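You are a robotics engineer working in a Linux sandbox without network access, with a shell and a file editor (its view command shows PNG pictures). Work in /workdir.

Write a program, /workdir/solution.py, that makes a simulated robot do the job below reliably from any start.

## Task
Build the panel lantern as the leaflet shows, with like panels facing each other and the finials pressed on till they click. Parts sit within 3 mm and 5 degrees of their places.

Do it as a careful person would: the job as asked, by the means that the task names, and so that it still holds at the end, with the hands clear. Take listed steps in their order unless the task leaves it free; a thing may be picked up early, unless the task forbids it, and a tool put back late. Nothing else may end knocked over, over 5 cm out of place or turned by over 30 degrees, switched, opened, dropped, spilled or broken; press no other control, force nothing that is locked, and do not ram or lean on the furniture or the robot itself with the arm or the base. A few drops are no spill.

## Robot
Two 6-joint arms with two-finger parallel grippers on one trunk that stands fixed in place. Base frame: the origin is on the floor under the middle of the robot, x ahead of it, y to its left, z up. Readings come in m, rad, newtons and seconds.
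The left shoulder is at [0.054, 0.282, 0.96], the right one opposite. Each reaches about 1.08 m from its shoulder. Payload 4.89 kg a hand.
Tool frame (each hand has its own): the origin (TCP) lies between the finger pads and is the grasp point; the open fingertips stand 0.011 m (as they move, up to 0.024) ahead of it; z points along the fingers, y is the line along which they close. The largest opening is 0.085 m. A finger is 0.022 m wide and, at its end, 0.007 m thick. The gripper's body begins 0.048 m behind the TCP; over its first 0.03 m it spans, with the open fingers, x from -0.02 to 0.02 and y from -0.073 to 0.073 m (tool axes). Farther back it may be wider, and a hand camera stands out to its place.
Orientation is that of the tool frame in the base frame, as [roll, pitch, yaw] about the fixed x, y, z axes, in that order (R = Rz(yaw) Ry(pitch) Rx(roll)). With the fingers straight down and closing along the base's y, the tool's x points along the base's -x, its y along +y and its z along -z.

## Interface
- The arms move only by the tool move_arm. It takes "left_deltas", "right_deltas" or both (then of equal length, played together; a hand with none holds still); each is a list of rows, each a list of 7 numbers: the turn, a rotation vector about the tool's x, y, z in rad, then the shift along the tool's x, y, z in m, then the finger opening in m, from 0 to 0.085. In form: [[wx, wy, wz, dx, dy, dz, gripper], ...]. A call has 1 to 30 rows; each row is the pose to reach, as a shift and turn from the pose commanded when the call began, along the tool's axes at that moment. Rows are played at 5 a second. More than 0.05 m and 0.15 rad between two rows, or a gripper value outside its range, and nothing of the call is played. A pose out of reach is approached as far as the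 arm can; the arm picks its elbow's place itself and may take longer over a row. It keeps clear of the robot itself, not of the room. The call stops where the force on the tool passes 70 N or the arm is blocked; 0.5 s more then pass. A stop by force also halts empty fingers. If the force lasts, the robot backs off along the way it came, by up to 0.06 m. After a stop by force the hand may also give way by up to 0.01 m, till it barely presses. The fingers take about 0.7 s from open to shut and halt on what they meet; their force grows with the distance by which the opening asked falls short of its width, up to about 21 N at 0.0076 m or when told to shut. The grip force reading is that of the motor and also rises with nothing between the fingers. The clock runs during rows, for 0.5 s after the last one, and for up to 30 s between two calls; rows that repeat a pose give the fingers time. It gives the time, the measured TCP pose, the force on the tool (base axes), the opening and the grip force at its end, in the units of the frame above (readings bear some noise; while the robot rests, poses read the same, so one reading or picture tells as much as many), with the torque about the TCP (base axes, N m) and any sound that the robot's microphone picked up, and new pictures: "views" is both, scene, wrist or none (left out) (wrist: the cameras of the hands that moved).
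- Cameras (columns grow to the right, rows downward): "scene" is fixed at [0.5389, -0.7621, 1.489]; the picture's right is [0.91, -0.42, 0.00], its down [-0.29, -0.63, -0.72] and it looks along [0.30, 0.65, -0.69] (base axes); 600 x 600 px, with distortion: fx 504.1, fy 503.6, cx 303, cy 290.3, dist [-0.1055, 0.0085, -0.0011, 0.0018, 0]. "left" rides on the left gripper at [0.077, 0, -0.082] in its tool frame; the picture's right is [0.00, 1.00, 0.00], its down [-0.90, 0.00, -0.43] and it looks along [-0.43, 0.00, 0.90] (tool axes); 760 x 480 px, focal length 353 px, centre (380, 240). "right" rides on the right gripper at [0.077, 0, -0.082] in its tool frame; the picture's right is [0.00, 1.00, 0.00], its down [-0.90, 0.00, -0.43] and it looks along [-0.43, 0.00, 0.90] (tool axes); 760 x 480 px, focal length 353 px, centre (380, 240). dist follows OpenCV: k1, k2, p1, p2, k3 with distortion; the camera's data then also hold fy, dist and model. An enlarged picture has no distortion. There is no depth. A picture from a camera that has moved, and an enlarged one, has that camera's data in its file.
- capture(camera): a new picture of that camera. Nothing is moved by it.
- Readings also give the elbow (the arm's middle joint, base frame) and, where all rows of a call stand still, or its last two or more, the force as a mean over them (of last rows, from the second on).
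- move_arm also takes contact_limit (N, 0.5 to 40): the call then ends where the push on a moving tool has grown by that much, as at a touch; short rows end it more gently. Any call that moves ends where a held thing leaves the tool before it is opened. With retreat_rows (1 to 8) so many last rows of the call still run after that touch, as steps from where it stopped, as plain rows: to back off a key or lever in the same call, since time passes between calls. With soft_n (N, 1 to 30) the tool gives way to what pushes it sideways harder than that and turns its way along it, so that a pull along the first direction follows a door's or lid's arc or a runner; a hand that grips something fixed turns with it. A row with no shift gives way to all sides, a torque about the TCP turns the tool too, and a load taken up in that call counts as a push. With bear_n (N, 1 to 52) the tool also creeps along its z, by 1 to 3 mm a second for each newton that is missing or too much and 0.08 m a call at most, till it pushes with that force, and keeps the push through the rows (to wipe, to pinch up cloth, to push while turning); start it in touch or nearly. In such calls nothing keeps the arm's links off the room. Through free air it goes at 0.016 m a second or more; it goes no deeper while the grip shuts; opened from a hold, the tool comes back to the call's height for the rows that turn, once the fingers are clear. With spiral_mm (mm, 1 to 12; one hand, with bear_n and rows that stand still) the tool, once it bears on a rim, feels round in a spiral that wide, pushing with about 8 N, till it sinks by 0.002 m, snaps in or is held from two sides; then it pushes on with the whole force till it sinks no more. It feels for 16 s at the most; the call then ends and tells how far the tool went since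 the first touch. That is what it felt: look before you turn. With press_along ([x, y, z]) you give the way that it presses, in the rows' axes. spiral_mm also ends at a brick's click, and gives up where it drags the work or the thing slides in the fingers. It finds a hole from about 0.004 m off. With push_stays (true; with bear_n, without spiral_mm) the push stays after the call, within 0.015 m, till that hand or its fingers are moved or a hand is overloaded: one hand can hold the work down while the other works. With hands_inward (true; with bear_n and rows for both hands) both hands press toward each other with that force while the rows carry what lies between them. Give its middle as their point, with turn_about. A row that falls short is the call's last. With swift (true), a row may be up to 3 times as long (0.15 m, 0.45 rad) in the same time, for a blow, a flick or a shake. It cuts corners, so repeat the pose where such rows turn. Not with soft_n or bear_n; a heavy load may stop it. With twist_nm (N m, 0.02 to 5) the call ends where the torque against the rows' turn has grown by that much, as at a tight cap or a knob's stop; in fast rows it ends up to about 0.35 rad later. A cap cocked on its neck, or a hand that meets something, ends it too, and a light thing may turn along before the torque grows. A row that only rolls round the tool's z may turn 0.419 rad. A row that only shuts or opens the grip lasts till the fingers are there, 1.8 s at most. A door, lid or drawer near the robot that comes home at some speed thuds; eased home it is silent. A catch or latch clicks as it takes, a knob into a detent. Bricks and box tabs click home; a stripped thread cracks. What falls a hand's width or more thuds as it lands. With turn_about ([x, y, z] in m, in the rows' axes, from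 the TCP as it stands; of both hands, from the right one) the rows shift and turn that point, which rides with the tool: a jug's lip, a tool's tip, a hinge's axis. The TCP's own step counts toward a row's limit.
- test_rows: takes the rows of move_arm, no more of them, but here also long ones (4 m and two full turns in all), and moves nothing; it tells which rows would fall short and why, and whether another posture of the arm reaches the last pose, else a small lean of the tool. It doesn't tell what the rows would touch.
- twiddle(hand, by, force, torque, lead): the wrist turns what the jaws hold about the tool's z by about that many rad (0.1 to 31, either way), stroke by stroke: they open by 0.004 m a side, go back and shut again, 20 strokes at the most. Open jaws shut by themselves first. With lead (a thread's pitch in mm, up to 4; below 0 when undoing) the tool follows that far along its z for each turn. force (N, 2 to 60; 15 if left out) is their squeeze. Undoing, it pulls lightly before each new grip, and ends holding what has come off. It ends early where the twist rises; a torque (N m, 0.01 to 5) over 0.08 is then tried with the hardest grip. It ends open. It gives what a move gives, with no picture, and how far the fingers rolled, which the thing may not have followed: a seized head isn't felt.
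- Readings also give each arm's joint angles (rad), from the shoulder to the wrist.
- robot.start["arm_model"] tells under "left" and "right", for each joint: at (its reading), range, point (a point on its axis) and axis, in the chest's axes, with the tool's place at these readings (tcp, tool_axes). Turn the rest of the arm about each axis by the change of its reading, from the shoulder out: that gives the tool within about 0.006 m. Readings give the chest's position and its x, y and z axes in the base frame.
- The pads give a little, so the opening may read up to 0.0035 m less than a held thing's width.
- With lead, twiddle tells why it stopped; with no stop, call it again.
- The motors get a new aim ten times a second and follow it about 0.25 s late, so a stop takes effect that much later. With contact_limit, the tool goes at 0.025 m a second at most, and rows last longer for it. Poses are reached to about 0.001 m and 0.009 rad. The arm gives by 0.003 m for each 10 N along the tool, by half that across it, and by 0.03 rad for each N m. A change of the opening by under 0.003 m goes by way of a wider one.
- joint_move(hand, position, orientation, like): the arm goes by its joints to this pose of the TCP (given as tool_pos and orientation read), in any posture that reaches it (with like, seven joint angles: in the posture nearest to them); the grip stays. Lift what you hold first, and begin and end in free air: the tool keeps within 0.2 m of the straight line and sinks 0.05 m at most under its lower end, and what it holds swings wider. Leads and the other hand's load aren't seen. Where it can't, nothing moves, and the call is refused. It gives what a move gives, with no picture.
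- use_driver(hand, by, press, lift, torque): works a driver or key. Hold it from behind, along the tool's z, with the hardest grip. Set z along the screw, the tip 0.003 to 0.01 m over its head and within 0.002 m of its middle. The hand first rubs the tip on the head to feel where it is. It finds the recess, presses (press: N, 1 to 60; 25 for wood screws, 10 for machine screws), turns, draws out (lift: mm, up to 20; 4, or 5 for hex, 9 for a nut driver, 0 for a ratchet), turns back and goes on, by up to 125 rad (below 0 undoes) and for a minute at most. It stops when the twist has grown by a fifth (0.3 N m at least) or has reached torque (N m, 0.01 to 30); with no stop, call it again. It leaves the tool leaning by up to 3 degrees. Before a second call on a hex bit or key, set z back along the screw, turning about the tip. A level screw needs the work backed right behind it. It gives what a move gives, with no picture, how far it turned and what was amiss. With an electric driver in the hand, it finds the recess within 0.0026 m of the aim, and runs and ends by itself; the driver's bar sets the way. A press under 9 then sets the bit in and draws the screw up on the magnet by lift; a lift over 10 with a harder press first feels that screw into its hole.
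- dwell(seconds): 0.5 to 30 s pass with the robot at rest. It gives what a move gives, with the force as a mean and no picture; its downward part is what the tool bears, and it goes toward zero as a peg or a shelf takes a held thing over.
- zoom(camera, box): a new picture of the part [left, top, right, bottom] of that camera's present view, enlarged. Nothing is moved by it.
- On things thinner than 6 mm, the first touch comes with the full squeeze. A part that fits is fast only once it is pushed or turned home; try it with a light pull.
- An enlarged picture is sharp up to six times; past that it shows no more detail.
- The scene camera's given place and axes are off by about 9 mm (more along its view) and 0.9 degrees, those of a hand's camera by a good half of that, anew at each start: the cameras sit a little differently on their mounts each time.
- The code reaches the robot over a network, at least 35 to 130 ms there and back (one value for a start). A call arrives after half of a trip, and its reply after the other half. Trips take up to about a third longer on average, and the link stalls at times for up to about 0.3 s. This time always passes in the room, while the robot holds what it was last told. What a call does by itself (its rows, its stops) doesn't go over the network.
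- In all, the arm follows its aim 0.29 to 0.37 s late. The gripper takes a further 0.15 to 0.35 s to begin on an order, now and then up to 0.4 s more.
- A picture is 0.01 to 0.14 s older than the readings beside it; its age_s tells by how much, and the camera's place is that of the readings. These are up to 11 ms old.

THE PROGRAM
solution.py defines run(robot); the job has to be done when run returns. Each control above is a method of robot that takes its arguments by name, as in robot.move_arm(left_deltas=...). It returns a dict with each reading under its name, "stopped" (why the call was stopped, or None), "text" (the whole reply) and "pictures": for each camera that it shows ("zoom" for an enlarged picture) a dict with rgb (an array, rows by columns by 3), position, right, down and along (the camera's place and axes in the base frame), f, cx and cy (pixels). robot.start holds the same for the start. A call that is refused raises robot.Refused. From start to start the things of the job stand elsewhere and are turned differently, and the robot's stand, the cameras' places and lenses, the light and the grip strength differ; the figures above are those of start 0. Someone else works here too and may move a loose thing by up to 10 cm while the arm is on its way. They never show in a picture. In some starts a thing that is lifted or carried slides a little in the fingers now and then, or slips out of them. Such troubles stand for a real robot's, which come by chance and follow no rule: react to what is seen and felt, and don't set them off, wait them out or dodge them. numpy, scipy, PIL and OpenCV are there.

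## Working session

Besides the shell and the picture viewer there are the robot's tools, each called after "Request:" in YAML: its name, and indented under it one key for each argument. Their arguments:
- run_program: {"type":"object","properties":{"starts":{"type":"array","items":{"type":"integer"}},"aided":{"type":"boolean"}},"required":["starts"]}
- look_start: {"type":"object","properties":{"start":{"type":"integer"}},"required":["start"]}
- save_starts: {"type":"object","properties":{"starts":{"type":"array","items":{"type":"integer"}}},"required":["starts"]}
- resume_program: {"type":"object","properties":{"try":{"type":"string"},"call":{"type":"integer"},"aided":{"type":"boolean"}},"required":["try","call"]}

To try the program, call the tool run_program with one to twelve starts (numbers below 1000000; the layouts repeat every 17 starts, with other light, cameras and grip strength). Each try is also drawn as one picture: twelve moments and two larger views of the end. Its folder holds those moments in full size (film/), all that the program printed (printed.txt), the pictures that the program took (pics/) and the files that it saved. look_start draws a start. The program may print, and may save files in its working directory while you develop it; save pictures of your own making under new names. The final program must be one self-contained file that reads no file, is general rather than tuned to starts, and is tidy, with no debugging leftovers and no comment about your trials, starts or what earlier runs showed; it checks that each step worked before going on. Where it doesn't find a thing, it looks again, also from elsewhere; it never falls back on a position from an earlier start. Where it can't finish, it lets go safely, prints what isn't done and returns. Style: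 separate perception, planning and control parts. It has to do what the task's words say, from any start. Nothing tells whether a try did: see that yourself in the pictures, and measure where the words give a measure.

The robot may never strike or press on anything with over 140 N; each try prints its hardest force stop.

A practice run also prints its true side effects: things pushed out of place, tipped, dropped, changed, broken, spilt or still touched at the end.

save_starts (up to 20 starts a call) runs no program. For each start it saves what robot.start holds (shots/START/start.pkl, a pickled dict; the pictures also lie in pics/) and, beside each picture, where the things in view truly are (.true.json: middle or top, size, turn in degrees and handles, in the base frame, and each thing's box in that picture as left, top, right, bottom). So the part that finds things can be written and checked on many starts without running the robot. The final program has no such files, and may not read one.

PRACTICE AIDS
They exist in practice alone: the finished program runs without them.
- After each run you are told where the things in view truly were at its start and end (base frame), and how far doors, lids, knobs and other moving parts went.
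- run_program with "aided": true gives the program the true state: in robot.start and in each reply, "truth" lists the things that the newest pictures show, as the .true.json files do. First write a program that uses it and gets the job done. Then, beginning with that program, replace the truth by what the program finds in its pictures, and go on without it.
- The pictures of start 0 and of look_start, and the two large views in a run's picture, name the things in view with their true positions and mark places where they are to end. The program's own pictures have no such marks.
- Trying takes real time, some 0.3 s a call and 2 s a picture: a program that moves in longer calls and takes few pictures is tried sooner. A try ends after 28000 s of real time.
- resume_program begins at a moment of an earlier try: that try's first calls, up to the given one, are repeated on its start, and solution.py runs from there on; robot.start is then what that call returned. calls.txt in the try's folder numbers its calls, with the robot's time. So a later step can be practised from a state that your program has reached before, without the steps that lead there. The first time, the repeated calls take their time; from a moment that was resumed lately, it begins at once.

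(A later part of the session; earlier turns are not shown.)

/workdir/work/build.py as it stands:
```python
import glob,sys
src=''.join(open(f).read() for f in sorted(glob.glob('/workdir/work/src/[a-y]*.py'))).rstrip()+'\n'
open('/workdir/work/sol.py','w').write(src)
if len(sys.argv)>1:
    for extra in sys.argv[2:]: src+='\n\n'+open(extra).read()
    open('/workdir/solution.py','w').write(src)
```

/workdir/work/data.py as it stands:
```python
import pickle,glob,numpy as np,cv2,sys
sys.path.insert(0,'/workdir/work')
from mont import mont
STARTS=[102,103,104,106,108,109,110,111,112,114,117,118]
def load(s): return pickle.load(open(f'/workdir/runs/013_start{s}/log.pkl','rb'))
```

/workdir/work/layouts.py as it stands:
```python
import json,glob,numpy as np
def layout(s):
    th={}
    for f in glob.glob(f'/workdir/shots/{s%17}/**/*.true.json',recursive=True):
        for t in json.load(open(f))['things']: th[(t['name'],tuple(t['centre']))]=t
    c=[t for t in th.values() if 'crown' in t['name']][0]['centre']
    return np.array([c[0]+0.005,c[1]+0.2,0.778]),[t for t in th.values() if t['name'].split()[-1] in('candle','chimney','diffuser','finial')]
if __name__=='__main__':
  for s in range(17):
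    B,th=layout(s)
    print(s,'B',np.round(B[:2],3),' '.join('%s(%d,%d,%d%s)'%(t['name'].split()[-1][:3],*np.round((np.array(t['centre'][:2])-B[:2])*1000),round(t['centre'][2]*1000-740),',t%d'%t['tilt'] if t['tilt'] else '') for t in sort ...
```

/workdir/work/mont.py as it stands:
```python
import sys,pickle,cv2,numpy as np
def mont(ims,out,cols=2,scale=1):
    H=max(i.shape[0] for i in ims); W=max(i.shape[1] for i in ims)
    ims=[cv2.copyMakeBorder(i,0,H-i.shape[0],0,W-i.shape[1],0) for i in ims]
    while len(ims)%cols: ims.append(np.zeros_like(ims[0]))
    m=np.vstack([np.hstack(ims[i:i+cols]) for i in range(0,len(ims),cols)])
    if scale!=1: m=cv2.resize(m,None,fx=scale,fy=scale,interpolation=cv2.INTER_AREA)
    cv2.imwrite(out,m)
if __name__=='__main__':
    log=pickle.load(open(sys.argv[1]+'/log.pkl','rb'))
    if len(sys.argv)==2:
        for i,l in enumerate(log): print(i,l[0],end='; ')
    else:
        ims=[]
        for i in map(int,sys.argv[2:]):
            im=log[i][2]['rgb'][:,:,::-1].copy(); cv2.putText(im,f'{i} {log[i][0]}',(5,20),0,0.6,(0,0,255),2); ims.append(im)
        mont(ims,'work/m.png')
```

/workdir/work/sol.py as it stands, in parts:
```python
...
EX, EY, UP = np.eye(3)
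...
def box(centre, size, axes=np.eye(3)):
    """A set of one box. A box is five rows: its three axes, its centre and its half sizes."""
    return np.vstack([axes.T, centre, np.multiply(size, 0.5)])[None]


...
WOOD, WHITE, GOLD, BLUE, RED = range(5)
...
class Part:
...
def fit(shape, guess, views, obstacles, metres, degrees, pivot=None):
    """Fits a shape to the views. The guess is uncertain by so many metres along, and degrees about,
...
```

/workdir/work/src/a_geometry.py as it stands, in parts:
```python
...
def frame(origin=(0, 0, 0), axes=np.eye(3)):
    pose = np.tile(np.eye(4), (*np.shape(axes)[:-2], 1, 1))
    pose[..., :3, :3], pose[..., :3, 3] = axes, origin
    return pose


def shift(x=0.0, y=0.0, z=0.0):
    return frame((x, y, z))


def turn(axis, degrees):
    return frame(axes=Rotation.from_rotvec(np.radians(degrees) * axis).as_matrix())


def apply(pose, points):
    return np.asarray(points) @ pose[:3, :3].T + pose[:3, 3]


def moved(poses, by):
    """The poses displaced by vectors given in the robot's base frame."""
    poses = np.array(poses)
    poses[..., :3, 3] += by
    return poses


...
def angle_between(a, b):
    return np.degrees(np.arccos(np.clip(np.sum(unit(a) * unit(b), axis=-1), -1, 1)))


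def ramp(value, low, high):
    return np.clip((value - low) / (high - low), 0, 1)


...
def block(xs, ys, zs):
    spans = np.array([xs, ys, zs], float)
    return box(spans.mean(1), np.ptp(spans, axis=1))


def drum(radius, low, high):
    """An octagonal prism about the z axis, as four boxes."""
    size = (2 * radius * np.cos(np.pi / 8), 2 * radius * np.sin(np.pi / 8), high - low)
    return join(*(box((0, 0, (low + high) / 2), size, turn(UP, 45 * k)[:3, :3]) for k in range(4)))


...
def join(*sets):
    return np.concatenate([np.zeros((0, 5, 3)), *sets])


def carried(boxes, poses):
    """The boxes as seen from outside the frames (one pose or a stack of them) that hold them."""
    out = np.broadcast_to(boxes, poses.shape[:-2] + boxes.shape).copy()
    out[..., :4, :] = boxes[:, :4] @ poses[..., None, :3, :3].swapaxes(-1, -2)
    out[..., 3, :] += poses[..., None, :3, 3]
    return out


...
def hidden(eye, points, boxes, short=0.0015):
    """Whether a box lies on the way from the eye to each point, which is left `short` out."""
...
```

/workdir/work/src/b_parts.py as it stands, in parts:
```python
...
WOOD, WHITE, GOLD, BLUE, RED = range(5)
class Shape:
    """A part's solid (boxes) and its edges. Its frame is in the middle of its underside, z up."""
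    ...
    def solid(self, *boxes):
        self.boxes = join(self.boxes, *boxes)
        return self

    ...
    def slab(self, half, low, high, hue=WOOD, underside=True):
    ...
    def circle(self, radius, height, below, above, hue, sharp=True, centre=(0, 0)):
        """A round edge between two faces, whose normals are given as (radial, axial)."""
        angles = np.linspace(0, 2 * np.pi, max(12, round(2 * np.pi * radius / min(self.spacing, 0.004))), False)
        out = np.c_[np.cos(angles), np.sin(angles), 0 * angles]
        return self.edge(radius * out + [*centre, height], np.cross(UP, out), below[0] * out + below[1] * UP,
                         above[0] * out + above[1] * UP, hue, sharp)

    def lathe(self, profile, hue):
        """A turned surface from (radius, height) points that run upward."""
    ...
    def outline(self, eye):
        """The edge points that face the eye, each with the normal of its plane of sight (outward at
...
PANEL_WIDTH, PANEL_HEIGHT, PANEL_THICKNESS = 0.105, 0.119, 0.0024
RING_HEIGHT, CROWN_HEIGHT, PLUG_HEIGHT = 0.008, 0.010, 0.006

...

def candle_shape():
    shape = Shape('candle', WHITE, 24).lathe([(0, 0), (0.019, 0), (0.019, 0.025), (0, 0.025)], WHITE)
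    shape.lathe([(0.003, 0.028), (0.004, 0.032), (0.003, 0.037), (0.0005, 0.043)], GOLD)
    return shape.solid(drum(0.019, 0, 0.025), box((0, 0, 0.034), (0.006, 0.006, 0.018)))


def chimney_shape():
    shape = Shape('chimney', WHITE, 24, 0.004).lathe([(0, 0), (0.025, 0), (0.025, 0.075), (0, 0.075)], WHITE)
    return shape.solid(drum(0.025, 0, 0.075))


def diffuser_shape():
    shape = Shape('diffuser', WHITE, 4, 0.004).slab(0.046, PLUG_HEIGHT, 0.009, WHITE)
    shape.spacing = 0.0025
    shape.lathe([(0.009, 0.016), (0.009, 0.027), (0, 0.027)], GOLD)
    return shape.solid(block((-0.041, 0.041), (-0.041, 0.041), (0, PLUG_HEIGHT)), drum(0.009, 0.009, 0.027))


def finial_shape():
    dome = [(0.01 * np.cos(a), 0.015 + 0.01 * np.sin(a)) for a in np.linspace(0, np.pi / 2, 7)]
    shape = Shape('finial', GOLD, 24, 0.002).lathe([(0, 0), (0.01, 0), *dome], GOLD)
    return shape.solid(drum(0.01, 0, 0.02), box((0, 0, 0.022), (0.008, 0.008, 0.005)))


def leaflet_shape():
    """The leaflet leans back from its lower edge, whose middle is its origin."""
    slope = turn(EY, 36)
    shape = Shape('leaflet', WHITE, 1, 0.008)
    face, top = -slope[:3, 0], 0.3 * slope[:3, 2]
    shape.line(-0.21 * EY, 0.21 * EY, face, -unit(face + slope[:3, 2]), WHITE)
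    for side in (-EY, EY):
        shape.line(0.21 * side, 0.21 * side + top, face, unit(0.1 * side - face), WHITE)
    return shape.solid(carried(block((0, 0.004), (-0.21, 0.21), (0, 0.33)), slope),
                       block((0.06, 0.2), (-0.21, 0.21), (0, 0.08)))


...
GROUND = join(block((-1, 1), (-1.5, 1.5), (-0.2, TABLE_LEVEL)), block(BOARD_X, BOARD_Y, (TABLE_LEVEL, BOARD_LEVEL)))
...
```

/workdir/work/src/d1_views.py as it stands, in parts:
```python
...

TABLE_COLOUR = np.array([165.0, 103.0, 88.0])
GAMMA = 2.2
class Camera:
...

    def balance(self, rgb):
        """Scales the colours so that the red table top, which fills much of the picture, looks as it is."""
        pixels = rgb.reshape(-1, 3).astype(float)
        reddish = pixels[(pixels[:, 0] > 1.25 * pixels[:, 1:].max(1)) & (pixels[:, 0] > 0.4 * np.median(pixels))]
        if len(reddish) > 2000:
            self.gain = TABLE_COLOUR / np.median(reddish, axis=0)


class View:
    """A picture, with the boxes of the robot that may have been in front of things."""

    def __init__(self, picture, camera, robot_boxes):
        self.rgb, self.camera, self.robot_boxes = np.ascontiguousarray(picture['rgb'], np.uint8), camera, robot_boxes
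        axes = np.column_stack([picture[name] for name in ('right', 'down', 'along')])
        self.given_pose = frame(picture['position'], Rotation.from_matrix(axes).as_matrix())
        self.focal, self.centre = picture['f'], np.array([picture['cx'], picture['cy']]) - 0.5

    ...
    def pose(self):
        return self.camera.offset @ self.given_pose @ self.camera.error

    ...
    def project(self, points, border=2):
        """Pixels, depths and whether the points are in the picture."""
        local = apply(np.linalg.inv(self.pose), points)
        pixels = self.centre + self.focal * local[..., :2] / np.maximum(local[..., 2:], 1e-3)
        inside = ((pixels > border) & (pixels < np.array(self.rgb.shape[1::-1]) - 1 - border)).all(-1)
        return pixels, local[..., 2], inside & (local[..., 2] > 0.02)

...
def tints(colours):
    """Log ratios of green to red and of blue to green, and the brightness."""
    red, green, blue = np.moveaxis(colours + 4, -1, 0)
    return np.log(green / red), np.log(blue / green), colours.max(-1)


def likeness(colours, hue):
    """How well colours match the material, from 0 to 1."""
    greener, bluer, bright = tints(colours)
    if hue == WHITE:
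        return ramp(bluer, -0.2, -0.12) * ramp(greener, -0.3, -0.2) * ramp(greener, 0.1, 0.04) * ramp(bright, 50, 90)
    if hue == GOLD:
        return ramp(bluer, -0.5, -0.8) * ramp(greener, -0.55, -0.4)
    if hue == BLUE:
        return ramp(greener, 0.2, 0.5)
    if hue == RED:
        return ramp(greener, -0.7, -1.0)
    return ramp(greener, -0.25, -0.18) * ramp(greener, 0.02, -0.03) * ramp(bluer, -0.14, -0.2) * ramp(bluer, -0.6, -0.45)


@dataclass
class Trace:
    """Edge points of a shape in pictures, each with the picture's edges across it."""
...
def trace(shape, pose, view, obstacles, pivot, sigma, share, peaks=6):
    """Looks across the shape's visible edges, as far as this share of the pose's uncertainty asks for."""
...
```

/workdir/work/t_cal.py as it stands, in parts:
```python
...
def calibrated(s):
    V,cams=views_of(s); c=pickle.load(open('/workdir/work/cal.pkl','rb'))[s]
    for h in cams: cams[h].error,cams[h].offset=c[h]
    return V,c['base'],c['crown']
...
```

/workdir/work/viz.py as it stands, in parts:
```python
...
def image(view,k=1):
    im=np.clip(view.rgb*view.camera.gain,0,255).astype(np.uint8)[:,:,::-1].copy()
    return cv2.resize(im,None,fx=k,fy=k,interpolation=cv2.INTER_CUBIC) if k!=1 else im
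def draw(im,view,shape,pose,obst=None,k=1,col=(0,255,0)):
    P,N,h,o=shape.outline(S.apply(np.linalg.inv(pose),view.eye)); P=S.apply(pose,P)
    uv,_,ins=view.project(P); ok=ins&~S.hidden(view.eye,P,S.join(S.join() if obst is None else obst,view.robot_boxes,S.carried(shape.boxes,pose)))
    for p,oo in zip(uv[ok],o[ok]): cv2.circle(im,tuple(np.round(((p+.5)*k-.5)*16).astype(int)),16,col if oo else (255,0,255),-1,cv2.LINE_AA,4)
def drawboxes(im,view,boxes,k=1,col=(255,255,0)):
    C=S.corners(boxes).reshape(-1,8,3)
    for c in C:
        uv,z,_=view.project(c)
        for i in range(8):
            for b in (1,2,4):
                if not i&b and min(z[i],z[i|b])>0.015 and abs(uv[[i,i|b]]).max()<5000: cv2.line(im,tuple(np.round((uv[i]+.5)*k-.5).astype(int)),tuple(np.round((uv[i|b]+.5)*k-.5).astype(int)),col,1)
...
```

```bash
cd /workdir/work; export OMP_NUM_THREADS=1; python3 - <<'EOF'
p='src/d1_views.py'; s=open(p).read()
s=s.replace("TABLE_COLOUR = np.array([165.0, 103.0, 88.0])","TABLE_COLOUR, BOARD_COLOUR = np.array([165.0, 103.0, 88.0]), np.array([204.0, 200.0, 159.0])")
a=s.index('    def balance'); b=s.index('class View')
s=s[:a]+'''    def balance(self, rgb):
        """Scales the colours so that the red table top, and then the pale board, look as they are."""
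        pixels = rgb[::3, ::3].reshape(-1, 3).astype(float)
        table = (pixels[:, 0] > 1.25 * pixels[:, 1:].max(1)) & (pixels[:, 0] > 0.4 * np.median(pixels))
        if table.sum() > 300:
            self.gain = TABLE_COLOUR / np.median(pixels[table], axis=0)
        greener, bluer, bright = tints(pixels * self.gain)
        board = (abs(greener) < 0.12) & (abs(bluer + 0.23) < 0.11) & (bright > 150)
        if board.sum() > 300:
            self.gain = BOARD_COLOUR / np.median(pixels[board], axis=0)


'''+s[b:]
a=s.index('    if hue == WHITE:'); b=s.index('@dataclass\nclass Trace')
s=s[:a]+'''    if hue == WHITE:
        return ramp(bluer, -0.19, -0.11) * ramp(abs(greener - 0.04), 0.2, 0.12) * ramp(bright, 60, 100)
    if hue == GOLD:
        return ramp(bluer, -0.5, -0.8) * ramp(greener, -0.55, -0.4)
    if hue == BLUE:
        return ramp(greener, 0.2, 0.5)
    if hue == RED:
        return ramp(greener, -0.3, -0.6) * ramp(bluer, 0.05, 0.25)
    return ramp(abs(greener + 0.03), 0.16, 0.09) * ramp(abs(bluer + 0.28), 0.18, 0.11)


'''+s[b:]
open(p,'w').write(s)
EOF
python3 build.py; python3 t_cal.py | cut -c1-50; python3 t_det.py
```

```text
102 [-3.  0.  0.  2.] [-0.18 -0.38 -1.4   0.04] [ 
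103 [3. 0. 0. 0.] [-0.38 -0.2  -1.75 -0.  ] [  -5.
104 [-1.  0.  0.  0.] [-0.5  -0.86 -1.81  0.02] [ 
106 [-1. -4.  0.  0.] [ 0.73 -0.39 -1.35 -0.08] [ 
108 [3. 0. 0. 0.] [ 0.06 -0.28 -1.52 -0.  ] [  -4.
109 [ 3. -4.  0.  0.] [ 0.51 -0.77 -1.66 -0.07] [ 
110 [3. 0. 0. 0.] [-0.11 -0.15 -1.9   0.02] [  -4.
111 [3. 0. 0. 0.] [ 0.3  -0.69 -1.06 -0.01] [  -4.
112 [-5.  4.  0.  0.] [-0.3  -1.13 -1.58 -0.01] [ 
114 [-1.  0.  0.  0.] [-0.24 -0.19 -1.3   0.  ] [ 
117 [3. 2. 0. 0.] [ 0.08 -0.94 -2.46 -0.  ] [  -4.
118 [-5.  0.  0.  0.] [-0.02  0.   -2.63 -0.02] [ 
102 leaflet (array([ 177., -142.,  -34.]), 6) 0.7 | dif 0.8s 1.9/7(7)/0.74 | chi 0.8s 2.1/90(90)/0.82 | can 3.1s MISSING | fin 3.2s 1.2/2(0)/0.77 0.6/3(0)/0.68 1.0/3(0)/0.67 0.4/1(0)/0.64 
103 leaflet (array([ 207., -100.,  -34.]), 3) 0.8 | dif 0.7s 2.4/1(0)/0.68 | chi 2.4s MISSING | can 2.8s MISSING | fin 3.1s 0.5/0(0)/0.66 0.5/1(0)/0.65 0.7/5(0)/0.64 0.8/89(89)/0.54 
104 leaflet (array([198.,  73., -34.]), 1) 0.6 | dif 0.8s 1.6/1(0)/0.74 | chi 0.6s 1.8/89(90)/0.69 | can 3.5s MISSING | fin 1.9s 0.9/4(0)/0.88 1.2/2(0)/0.77 1.1/2(0)/0.74 1.0/1(0)/0.64 
106 leaflet (array([ 176., -105.,  -34.]), -18) 0.6 | dif 0.8s 2.6/1(0)/0.72 | chi 3.1s MISSING | can 3.1s MISSING | fin 3.1s 0.8/0(0)/0.70 1.3/9(0)/0.73 1.0/1(0)/0.69 0.7/0(0)/0.69 
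108 leaflet (array([198., -30., -34.]), -19) 0.6 | dif 0.6s 1.9/1(0)/0.74 | chi 2.6s 0.9/0(0)/0.59 | can 2.6s 370.2/79(30)/0.31 | fin 1.8s 0.7/1(0)/0.77 0.3/1(0)/0.66 0.8/7(0)/0.63 0.2/1(0)/0.64 
109 leaflet (array([203., -83., -33.]), 3) 0.7 | dif 0.6s 1.1/8(8)/0.71 | chi 2.5s 1.3/0(0)/0.54 | can 2.2s 2.2/0(0)/0.52 | fin 3.2s 1.3/5(0)/0.69 0.7/1(0)/0.65 0.8/0(0)/0.66 0.8/0(0)/0.64 
110 leaflet (array([191., -85., -34.]), 2) 0.5 | dif 0.2s 1.6/1(0)/0.76 | chi 2.6s 0.8/0(0)/0.52 | can 2.2s MISSING | fin 2.5s 0.7/0(0)/0.76 0.6/3(0)/0.70 0.9/12(0)/0.59 0.3/1(0)/0.65 
111 leaflet (array([157., -28., -34.]), -12) 0.4 | dif 0.5s 2.1/12(12)/0.75 | chi 1.5s 1.8/0(0)/0.61 | can 1.4s MISSING | fin 3.9s 0.9/2(0)/0.63 0.5/91(89)/0.55 0.9/1(0)/0.62 2.0/19(0)/0.57 
112 leaflet (array([191., -78., -33.]), 13) 0.6 | dif 0.7s 1.6/8(8)/0.72 | chi 1.8s 0.8/14(15)/0.63 | can 1.4s MISSING | fin 3.2s 1.3/2(0)/0.70 1.2/2(0)/0.68 1.2/1(0)/0.68 1.1/0(0)/0.64 
114 leaflet (array([209.,   9., -34.]), 0) 0.6 | dif 0.6s 1.8/0(0)/0.73 | chi 0.6s 1.6/89(90)/0.63 | can 2.3s MISSING | fin 2.5s 0.4/1(0)/0.65 0.5/0(0)/0.68 0.6/4(0)/0.69 0.5/89(87)/0.63 
117 leaflet (array([170.,  21., -35.]), 14) 0.6 | dif 0.8s 1.3/12(12)/0.72 | chi 0.4s 1.0/90(90)/0.82 | can 2.3s MISSING | fin 2.9s 1.5/2(0)/0.68 1.3/5(0)/0.68 1.2/4(0)/0.67 1.2/1(0)/0.63 
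118 leaflet (array([184.,   8., -36.]), 9) 0.7 | dif 0.3s 0.9/1(0)/0.75 | chi 0.3s 1.0/16(15)/0.77 | can 2.9s MISSING | fin 3.0s 1.0/2(0)/0.64 0.4/3(0)/0.63 0.6/1(0)/0.65 1.3/12(0)/0.58 
```

```bash
cd /workdir/work; export OMP_NUM_THREADS=1; cat >> viz.py <<'EOF'
def support(im,view,shape,pose,obst,k=1):
    P,N,h,o=shape.outline(S.apply(np.linalg.inv(pose),view.eye)); P=S.apply(pose,P)
    uv,_,ins=view.project(P,4); ok=ins&~S.hidden(view.eye,P,S.join(obst,view.robot_boxes,S.carried(shape.boxes,pose)))
    t=S.trace(shape,pose,view,obst,pose,np.full(6,1e-4),1)
    if t is None: return
    sup=t.support(np.zeros(6),1.6*t.blur).max(1)
    for p,q in zip(uv[ok],sup): cv2.circle(im,tuple(np.round(((p+.5)*k-.5)*16).astype(int)),24,(0,int(255*min(1,q*1.3)),int(255*(1-q))),-1,cv2.LINE_AA,4)
def panel(view,parts,obst,size=380,boxes=None):
    pts=np.vstack([p.points for p in parts[:1]]); uv=np.clip(view.project(pts)[0],0,[760,480]); k=min(4,size/(np.ptp(uv,axis=0).max()+8))
    im=image(view,k)
    for p in parts: support(im,view,p.shape,p.pose,S.join(obst,*[q.boxes for q in parts if q is not p]),k)
    if boxes is not None: drawboxes(im,view,boxes,k)
    c=(uv.min(0)+uv.max(0))/2*k; return cv2.getRectSubPix(im,(size,size),(float(c[0]),float(c[1])))
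EOF
cat > t_sup.py <<'EOF'
from t_cal import *
ims=[]
for s,name,shape in ((103,'chimney',S.CHIMNEY),(104,'candle',S.CANDLE),(112,'candle',S.CANDLE),(111,'finial',S.FINIAL)):
    V,base,crown=calibrated(s); B,th=layout(s)
    Z=[v for v in V if name in v.tag][:2]; C=[v for v in V if v.tag in('over','cal')]
    c=min((np.array(t['centre']) for t in th if name in t['name']),key=lambda c:np.linalg.norm(Z[0].project(c)[0]-[380,240]))
    f=S.fit(shape,S.frame(c-S.UP*(shape.height/2+0.0013)),Z,S.join(),0.002,5); p=S.Part(shape,f.pose); print(f.score,(p.middle-c)*1000,S.angle_between(f.pose[:3,2],S.UP))
    near=sorted((v for v in C if v.project(c,10)[2]),key=lambda v:np.linalg.norm(v.eye-c))[:3]
    ims+=[panel(v,[p],S.join(),330) for v in (Z+near+Z)[:5]]
mont(ims,'m.png',5)
EOF
python3 t_sup.py
```

```text
0.5164686002250326 [ 0.11 -0.18 -1.63] 1.558552759858875
0.44253824247132023 [-0.31 -0.8  -3.6 ] 0.2179105441515712
0.40461361940384105 [-0.02 -1.02 -3.39] 1.0622165647935664
0.32040559766642973 [2.47 2.2  1.38] 2.797600934523484
```

View /workdir/work/m.png

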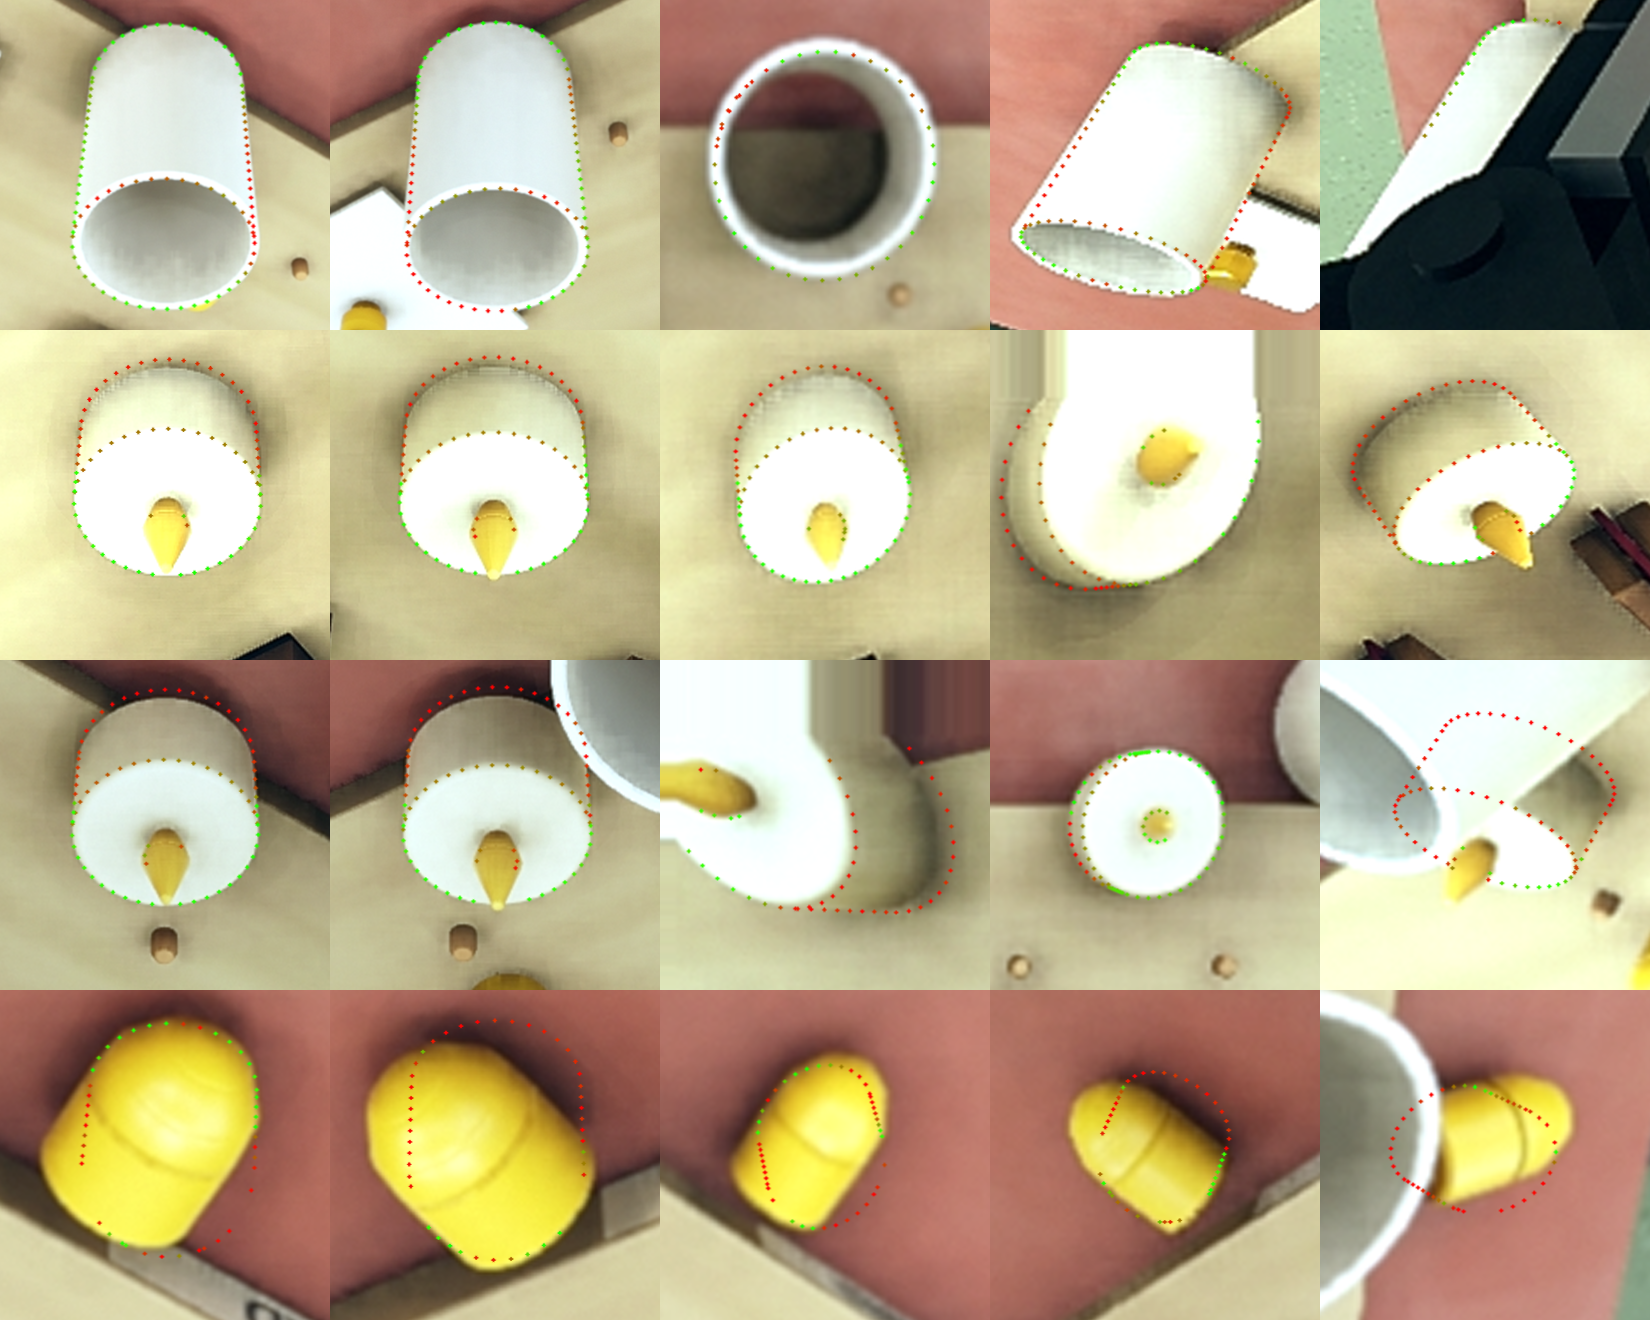

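```bash
cd /workdir/work; export OMP_NUM_THREADS=1; cat > t_dim.py <<'EOF'
from t_cal import *
W=S.WOOD
def chim(r,h,ri): 
    sh=S.Shape('chimney',S.WHITE,24,0.004).lathe([(0,0),(r,0),(r,h),(0,h)],W); sh.circle(ri,h,(-1,0),(0,1),W); sh.circle(ri,0,(0,-1),(-1,0),W); return sh.solid(S.drum(0.025,0,h))
def cand(r,h,fr,fh,ft):
    sh=S.Shape('candle',S.WHITE,24).lathe([(0,0),(r,0),(r,h),(0,h)],W); sh.spacing=0.0015; sh.lathe([(0.003,0.0245),(fr,fh),(0.0008,ft)],W); return sh.solid(S.drum(0.0185,0,h))
def fin(r,h,r1,h1,r2,h2,top):
    return S.Shape('finial',S.GOLD,24,0.002).lathe([(0,0),(r,0),(r,h),(r1,h1),(r2,h2),(0,top)],S.GOLD).solid(S.drum(0.0095,0,0.018))
def dif(a,t,r,h0,h1):
    sh=S.Shape('diffuser',S.WHITE,4,0.004).slab(a,0.009-t,0.009,S.WHITE); sh.spacing=0.002; sh.lathe([(0.006,h0),(r,h0),(r,h1),(0,h1)],S.GOLD); return sh.solid(S.drum(0.0085,0.009,0.026))
name=sys.argv[1]
mk,x={'chimney':(chim,[25.5,75,23]),'candle':(cand,[19,22,4.5,29,42]),'finial':(fin,[10,14,8.6,19,5,22.6,24]),'diffuser':(dif,[46,3,9,16,27])}[name]
x=np.array(x,float); data=[]
shape0={'chimney':S.CHIMNEY,'candle':S.CANDLE,'finial':S.FINIAL,'diffuser':S.DIFFUSER}[name]
for s in STARTS:
    V,base,crown=calibrated(s); B,th=layout(s); ZZ=[v for v in V if name in v.tag]
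    for Z in zip(ZZ[::2],ZZ[1::2]):
        t=min((t for t in th if name in t['name']),key=lambda t:np.linalg.norm(Z[0].project(np.array(t['centre']))[0]-[380,240])); c=np.array(t['centre'])-S.UP*0.0015
        sh=mk(*x/1000); seeds=[S.moved(S.frame(axes=r[:3,:3])@S.shift(z=-shape0.height/2),c) for r in S.RESTS[shape0] if (abs(r[2,2])<0.5)==(t['tilt']>60)]
        f=max((S.fit(sh,g,Z,S.join(),0.002,10,S.frame(c)) for g in seeds),key=lambda f:f.score)
        if f.score>0.45 and (name!='finial' or t['tilt'] or len(data)<10): data.append((Z,f.pose))
def score(x):
    sh=mk(*x/1000); return np.mean([S.fit(sh,P,Z,S.join(),0.0005,1).score for Z,P in data[:12]])
best=score(x); print(len(data),best)
for step in (0.8,0.4,0.2):
    for i in range(len(x)):
        for sg in (1,-1):
            while True:
                y=x.copy(); y[i]+=sg*step; v=score(y)
                if v>best+1e-4: best,x=v,y
                else: break
    print(name,x,best)
EOF
(python3 t_dim.py chimney; python3 t_dim.py finial) > o1.txt 2>&1 & (python3 t_dim.py candle; python3 t_dim.py diffuser) > o2.txt 2>&1; wait; cat o1.txt o2.txt; grep -h -A12 '"finial"' ../shots/0/*/*scene*.true.json 2>/dev/null| head -5; python3 -c "
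from layouts import *
for t in layout(11)[1]: print(t['name'],t['size'])"
```

```text
12 0.7978668935124565
chimney [25.5 74.2 23. ] 0.8096588307411875
chimney [25.5 74.6 23. ] 0.8116554475012455
chimney [25.5 74.4 23. ] 0.8129781700702203
12 0.6880787620704205
finial [10.  15.6  8.6 19.   5.  23.4 24. ] 0.6929430880443657
finial [10.  15.6  8.6 18.6  5.  23.4 24. ] 0.6952928617767812
finial [10.  15.6  8.6 18.6  5.  23.4 24. ] 0.6952928617767812
12 0.6954248782354848
candle [19.  21.2  4.5 29.8 42.8] 0.7277494956332182
candle [19.  21.6  4.9 29.4 42.4] 0.7594403532910756
candle [19.  21.4  4.9 29.4 42.4] 0.7599902308312755
12 0.667672646667815
diffuser [46.   1.4  9.  16.  26.2] 0.7892071806747921
diffuser [46.   1.4  9.  15.6 26.2] 0.7894939254159965
diffuser [46.   1.6  8.8 15.2 26.2] 0.7960524439789776
{"time_s": 0.0, "things": [{"name": "battery candle", "centre": [0.705, 0.177, 0.767], "size": [0.038, 0.038, 0.043], "yaw": 114.0, "tilt": 25, "foot_top_z": [0.737, 0.797]}, {"name": "opal chimney", "centre": [0.707, -0.474, 0.765], "size": [0.05, 0.05, 0.075], "yaw": 162.0, "tilt": 90, "foot_top_z": [0.732, 0.798], "box": [303, 444, 343, 504]}, {"name": "grooved post", "centre": [0.769, 0.3, 0.835], "size": [0.018, 0.018, 0.162], "yaw": -90.0, "tilt": 0, "foot_top_z": [0.754, 0.916], "box": [201, 142, 216, 197]}, {"name": "grooved post", "centre": [0.834, 0.3, 0.835], "size": [0.018, 0.018, 0.162], "yaw": -90.0, "tilt": 0, "foot_top_z": [0.754, 0.916], "box": [226, 137, 240, 190]}, {"name": "grooved post", "centre": [0.899, 0.3, 0.835], "size": [0.018, 0.018, 0.162], "yaw": -90.0, "tilt": 0, "foot_top_z": [0.754, 0.916], "box": [252, 131, 264, 184]}, {"name": "grooved post", "centre": [0.964, 0.3, 0.835], "size": [0.018, 0.018, 0.162], "yaw": -90.0, "tilt": 0, "foot_top_z":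 [0.754, 0.916], "box": [277, 127, 287, 179]}, {"name": "fabric panel", "centre": [0.9, 0.19, 0.811], "size": [0.105, 0.002, 0.119], "yaw": -90.0, "tilt": 1, "foot_top_z": [0.752, 0.871], "box": [266, 160, 284, 223]}, {"name": "fabric panel", "centre": [0.768, 0.19, 0.812], "size": [0.105, 0.002, 0.119], "yaw": -90.0, "tilt": 1, "foot_top_z": [0.752, 0.871], "box": [212, 171, 233, 237]}, {"name": "fabric panel", "centre": [0.965, 0.19, 0.811], "size": [0.105, 0.002, 0.119], "yaw": -90.0, "tilt": 1, "foot_top_z": [0.752, 0.871], "box": [290, 155, 310, 218]}, {"name": "fabric panel", "centre": [0.835, 0.19, 0.811], "size": [0.105, 0.002, 0.119], "yaw": -90.0, "tilt": 1, "foot_top_z": [0.752, 0.871], "box": [241, 165, 258, 231]}, {"name": "crown frame", "centre": [0.914, -0.2, 0.769], "size": [0.15, 0.15, 0.01], "yaw": -90.0, "tilt": 0, "foot_top_z": [0.764, 0.774], "box": [306, 276, 410, 353]}, {"name": "opal diffuser", "centre": [0.895, -0.451, 0.76], "size": [0.092, 0.092, 0.027], "yaw": 117.0, "tilt": 7, "foot_top_z": [0.739, 0.782], "box": [379, 385, 455, 458]}, {"name": "finial", "centre": [0.728, -0.346, 0.764], "size": [0.02, 0.02, 0.025], "yaw": -95.0, "tilt": 0, "foot_top_z": [0.752, 0.777], "box": [295, 397, 307, 412]}, {"name": "finial", "centre": [0.766, -0.036, 0.764], "size": [0.02, 0.02, 0.025], "yaw": 123.0, "tilt": 0, "foot_top_z": [0.752, 0.777], "box": [252, 275, 262, 288]}, {"name": "finial", "centre": [0.841, -0.338, 0.764], "size": [0.02, 0.02, 0.025], "yaw": 104.0, "tilt": 0, "foot_top_z": [0.752, 0.777], "box": [351, 372, 363, 386]}, {"name": "finial", "centre": [0.91, -0.319, 0.764], "size": [0.02, 0.02, 0.025], "yaw": -122.0, "tilt": 0, "foot_top_z": [0.752, 0.777], "box": [380, 351, 392, 365]}]}
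battery candle [0.038, 0.038, 0.043]
opal chimney [0.05, 0.05, 0.075]
opal diffuser [0.092, 0.092, 0.027]
finial [0.02, 0.02, 0.025]
finial [0.02, 0.02, 0.025]
finial [0.02, 0.02, 0.025]
finial [0.02, 0.02, 0.025]
```

```bash
cd /workdir/work; export OMP_NUM_THREADS=1; python3 - <<'EOF'
p='src/b_parts.py'; s=open(p).read()
a=s.index('def candle_shape'); b=s.index('def leaflet_shape')
s=s[:a]+'''def candle_shape():
    """The candle's side takes the colour of what it stands on, so only its top counts as white."""
    shape = Shape('candle', WHITE, 24).lathe([(0, 0), (0.019, 0), (0.019, 0.0216)], WOOD)
    shape.circle(0.019, 0.0216, (1, 0), (0, 1), WHITE)
    shape.spacing = 0.002
    shape.lathe([(0.003, 0.0245), (0.0049, 0.0294), (0.0008, 0.0425)], GOLD)
    return shape.solid(drum(0.019, 0, 0.0216), box((0, 0, 0.0323), (0.005, 0.005, 0.0214)))


def chimney_shape():
    shape = Shape('chimney', WHITE, 24, 0.004).lathe([(0, 0), (0.0254, 0), (0.0254, 0.0748), (0, 0.0748)], WHITE)
    shape.circle(0.023, 0.0748, (-1, 0), (0, 1), WOOD).circle(0.023, 0, (0, -1), (-1, 0), WOOD)
    shape.turns = np.concatenate([shape.turns, shape.turns @ shift(z=0.0748) @ turn(EX, 180)])
    return shape.solid(drum(0.0254, 0, 0.0748))


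def diffuser_shape():
    shape = Shape('diffuser', WHITE, 4, 0.004).slab(0.046, PLUG_HEIGHT, 0.0097, WHITE)
    shape.spacing = 0.002
    shape.lathe([(0.006, 0.016), (0.0089, 0.016), (0.0089, 0.027), (0, 0.027)], GOLD)
    return shape.solid(block((-0.041, 0.041), (-0.041, 0.041), (0, PLUG_HEIGHT)), drum(0.0089, 0.016, 0.027))


def finial_shape():
    dome = [(0.01 * np.cos(a), 0.0148 + 0.01 * np.sin(a)) for a in np.linspace(0, np.pi / 2, 7)]
    shape = Shape('finial', GOLD, 24, 0.002).lathe([(0, 0), (0.01, 0), *dome], GOLD)
    return shape.solid(drum(0.01, 0, 0.018), box((0, 0, 0.0214), (0.005, 0.005, 0.0068)))


'''+s[b:]
s=s.replace("RING_HEIGHT, CROWN_HEIGHT, PLUG_HEIGHT = 0.008, 0.010, 0.006","RING_HEIGHT, CROWN_HEIGHT, PLUG_HEIGHT = 0.008, 0.010, 0.008")
open(p,'w').write(s)
EOF
python3 build.py; python3 t_det.py | cut -d'|' -f2-; cat > t_ov.py <<'EOF'
from t_cal import *
ims=[]
for s,ii in ((104,(0,)),(112,(0,))):
    V,base,crown=calibrated(s); C=[v for v in V if v.tag in('over','cal')]
    for v in (C[0],C[8]) if s==104 else (C[4],C[9]):
        k=2; im=image(v,k); drawboxes(im,v,S.carried(S.join(S.HOLDERS,S.GROUND[1:]),base),k)
        for X in S.POST_RESTS: draw(im,v,S.POST,base@X,S.join(),k)
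        for X in S.PANEL_RESTS: draw(im,v,S.RED_PANEL,base@X,S.join(),k)
        ims.append(im[:760,200:1300])
mont(ims,'m.png',2)
EOF
python3 t_ov.py
```

```text
 dif 0.4s 0.7/6(7)/0.75 | chi 0.7s 1.6/89(90)/0.82 | can 2.8s MISSING | fin 3.1s 1.3/3(0)/0.75 0.9/2(0)/0.68 1.2/3(0)/0.67 0.6/1(0)/0.65 
 dif 0.8s 0.8/0(0)/0.69 | chi 2.7s MISSING | can 2.0s MISSING | fin 2.6s 0.5/1(0)/0.66 0.6/0(0)/0.67 0.9/3(0)/0.64 0.8/89(89)/0.56 
 dif 0.4s 1.3/0(0)/0.78 | chi 0.4s 1.0/89(90)/0.69 | can 3.1s 1.7/0(0)/0.63 | fin 1.5s 1.0/4(0)/0.88 1.3/3(0)/0.75 1.2/2(0)/0.74 1.1/1(0)/0.67 
 dif 0.2s 0.7/0(0)/0.77 | chi 3.5s MISSING | can 3.4s MISSING | fin 3.0s 1.0/0(0)/0.71 1.5/9(0)/0.72 0.9/0(0)/0.71 1.1/1(0)/0.69 
 dif 0.5s 0.4/0(0)/0.76 | chi 2.5s 0.5/0(0)/0.67 | can 2.5s MISSING | fin 2.4s 0.9/1(0)/0.76 0.5/0(0)/0.66 1.0/7(0)/0.66 0.2/1(0)/0.65 
 dif 0.7s 0.8/7(8)/0.74 | chi 2.5s 0.9/0(0)/0.63 | can 1.9s 2.0/0(0)/0.68 | fin 2.9s 1.4/4(0)/0.71 0.7/0(0)/0.67 0.8/0(0)/0.66 0.7/0(0)/0.67 
 dif 0.3s 1.0/0(0)/0.76 | chi 1.1s 0.3/0(0)/0.64 | can 2.0s MISSING | fin 2.4s 0.8/0(0)/0.77 0.5/2(0)/0.71 0.8/12(0)/0.63 0.3/0(0)/0.65 
 dif 0.4s 0.7/11(12)/0.77 | chi 1.1s 1.3/0(0)/0.67 | can 1.2s MISSING | fin 2.9s 1.1/2(0)/0.63 0.7/90(89)/0.57 1.0/2(0)/0.63 2.4/17(0)/0.60 
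 dif 0.7s 1.1/7(8)/0.73 | chi 1.1s 1.1/14(15)/0.72 | can 1.5s MISSING | fin 2.9s 1.4/1(0)/0.73 1.4/1(0)/0.68 1.3/1(0)/0.69 1.2/0(0)/0.66 
 dif 0.3s 0.6/0(0)/0.77 | chi 0.3s 0.6/89(90)/0.67 | can 1.4s 2.1/0(0)/0.72 | fin 2.5s 0.6/1(0)/0.68 0.7/0(0)/0.69 0.5/3(0)/0.70 0.4/89(87)/0.64 
 dif 0.3s 0.7/11(12)/0.75 | chi 0.5s 1.0/89(90)/0.78 | can 2.5s MISSING | fin 3.0s 1.4/1(0)/0.69 1.7/2(0)/0.66 1.1/0(0)/0.64 1.2/3(0)/0.67 
 dif 0.6s 0.9/0(0)/0.74 | chi 0.2s 1.6/14(15)/0.81 | can 2.0s 524.8/101(23)/0.41 | fin 2.4s 1.3/15(0)/0.69 0.8/2(0)/0.64 0.3/2(0)/0.66 0.4/1(0)/0.67 
```

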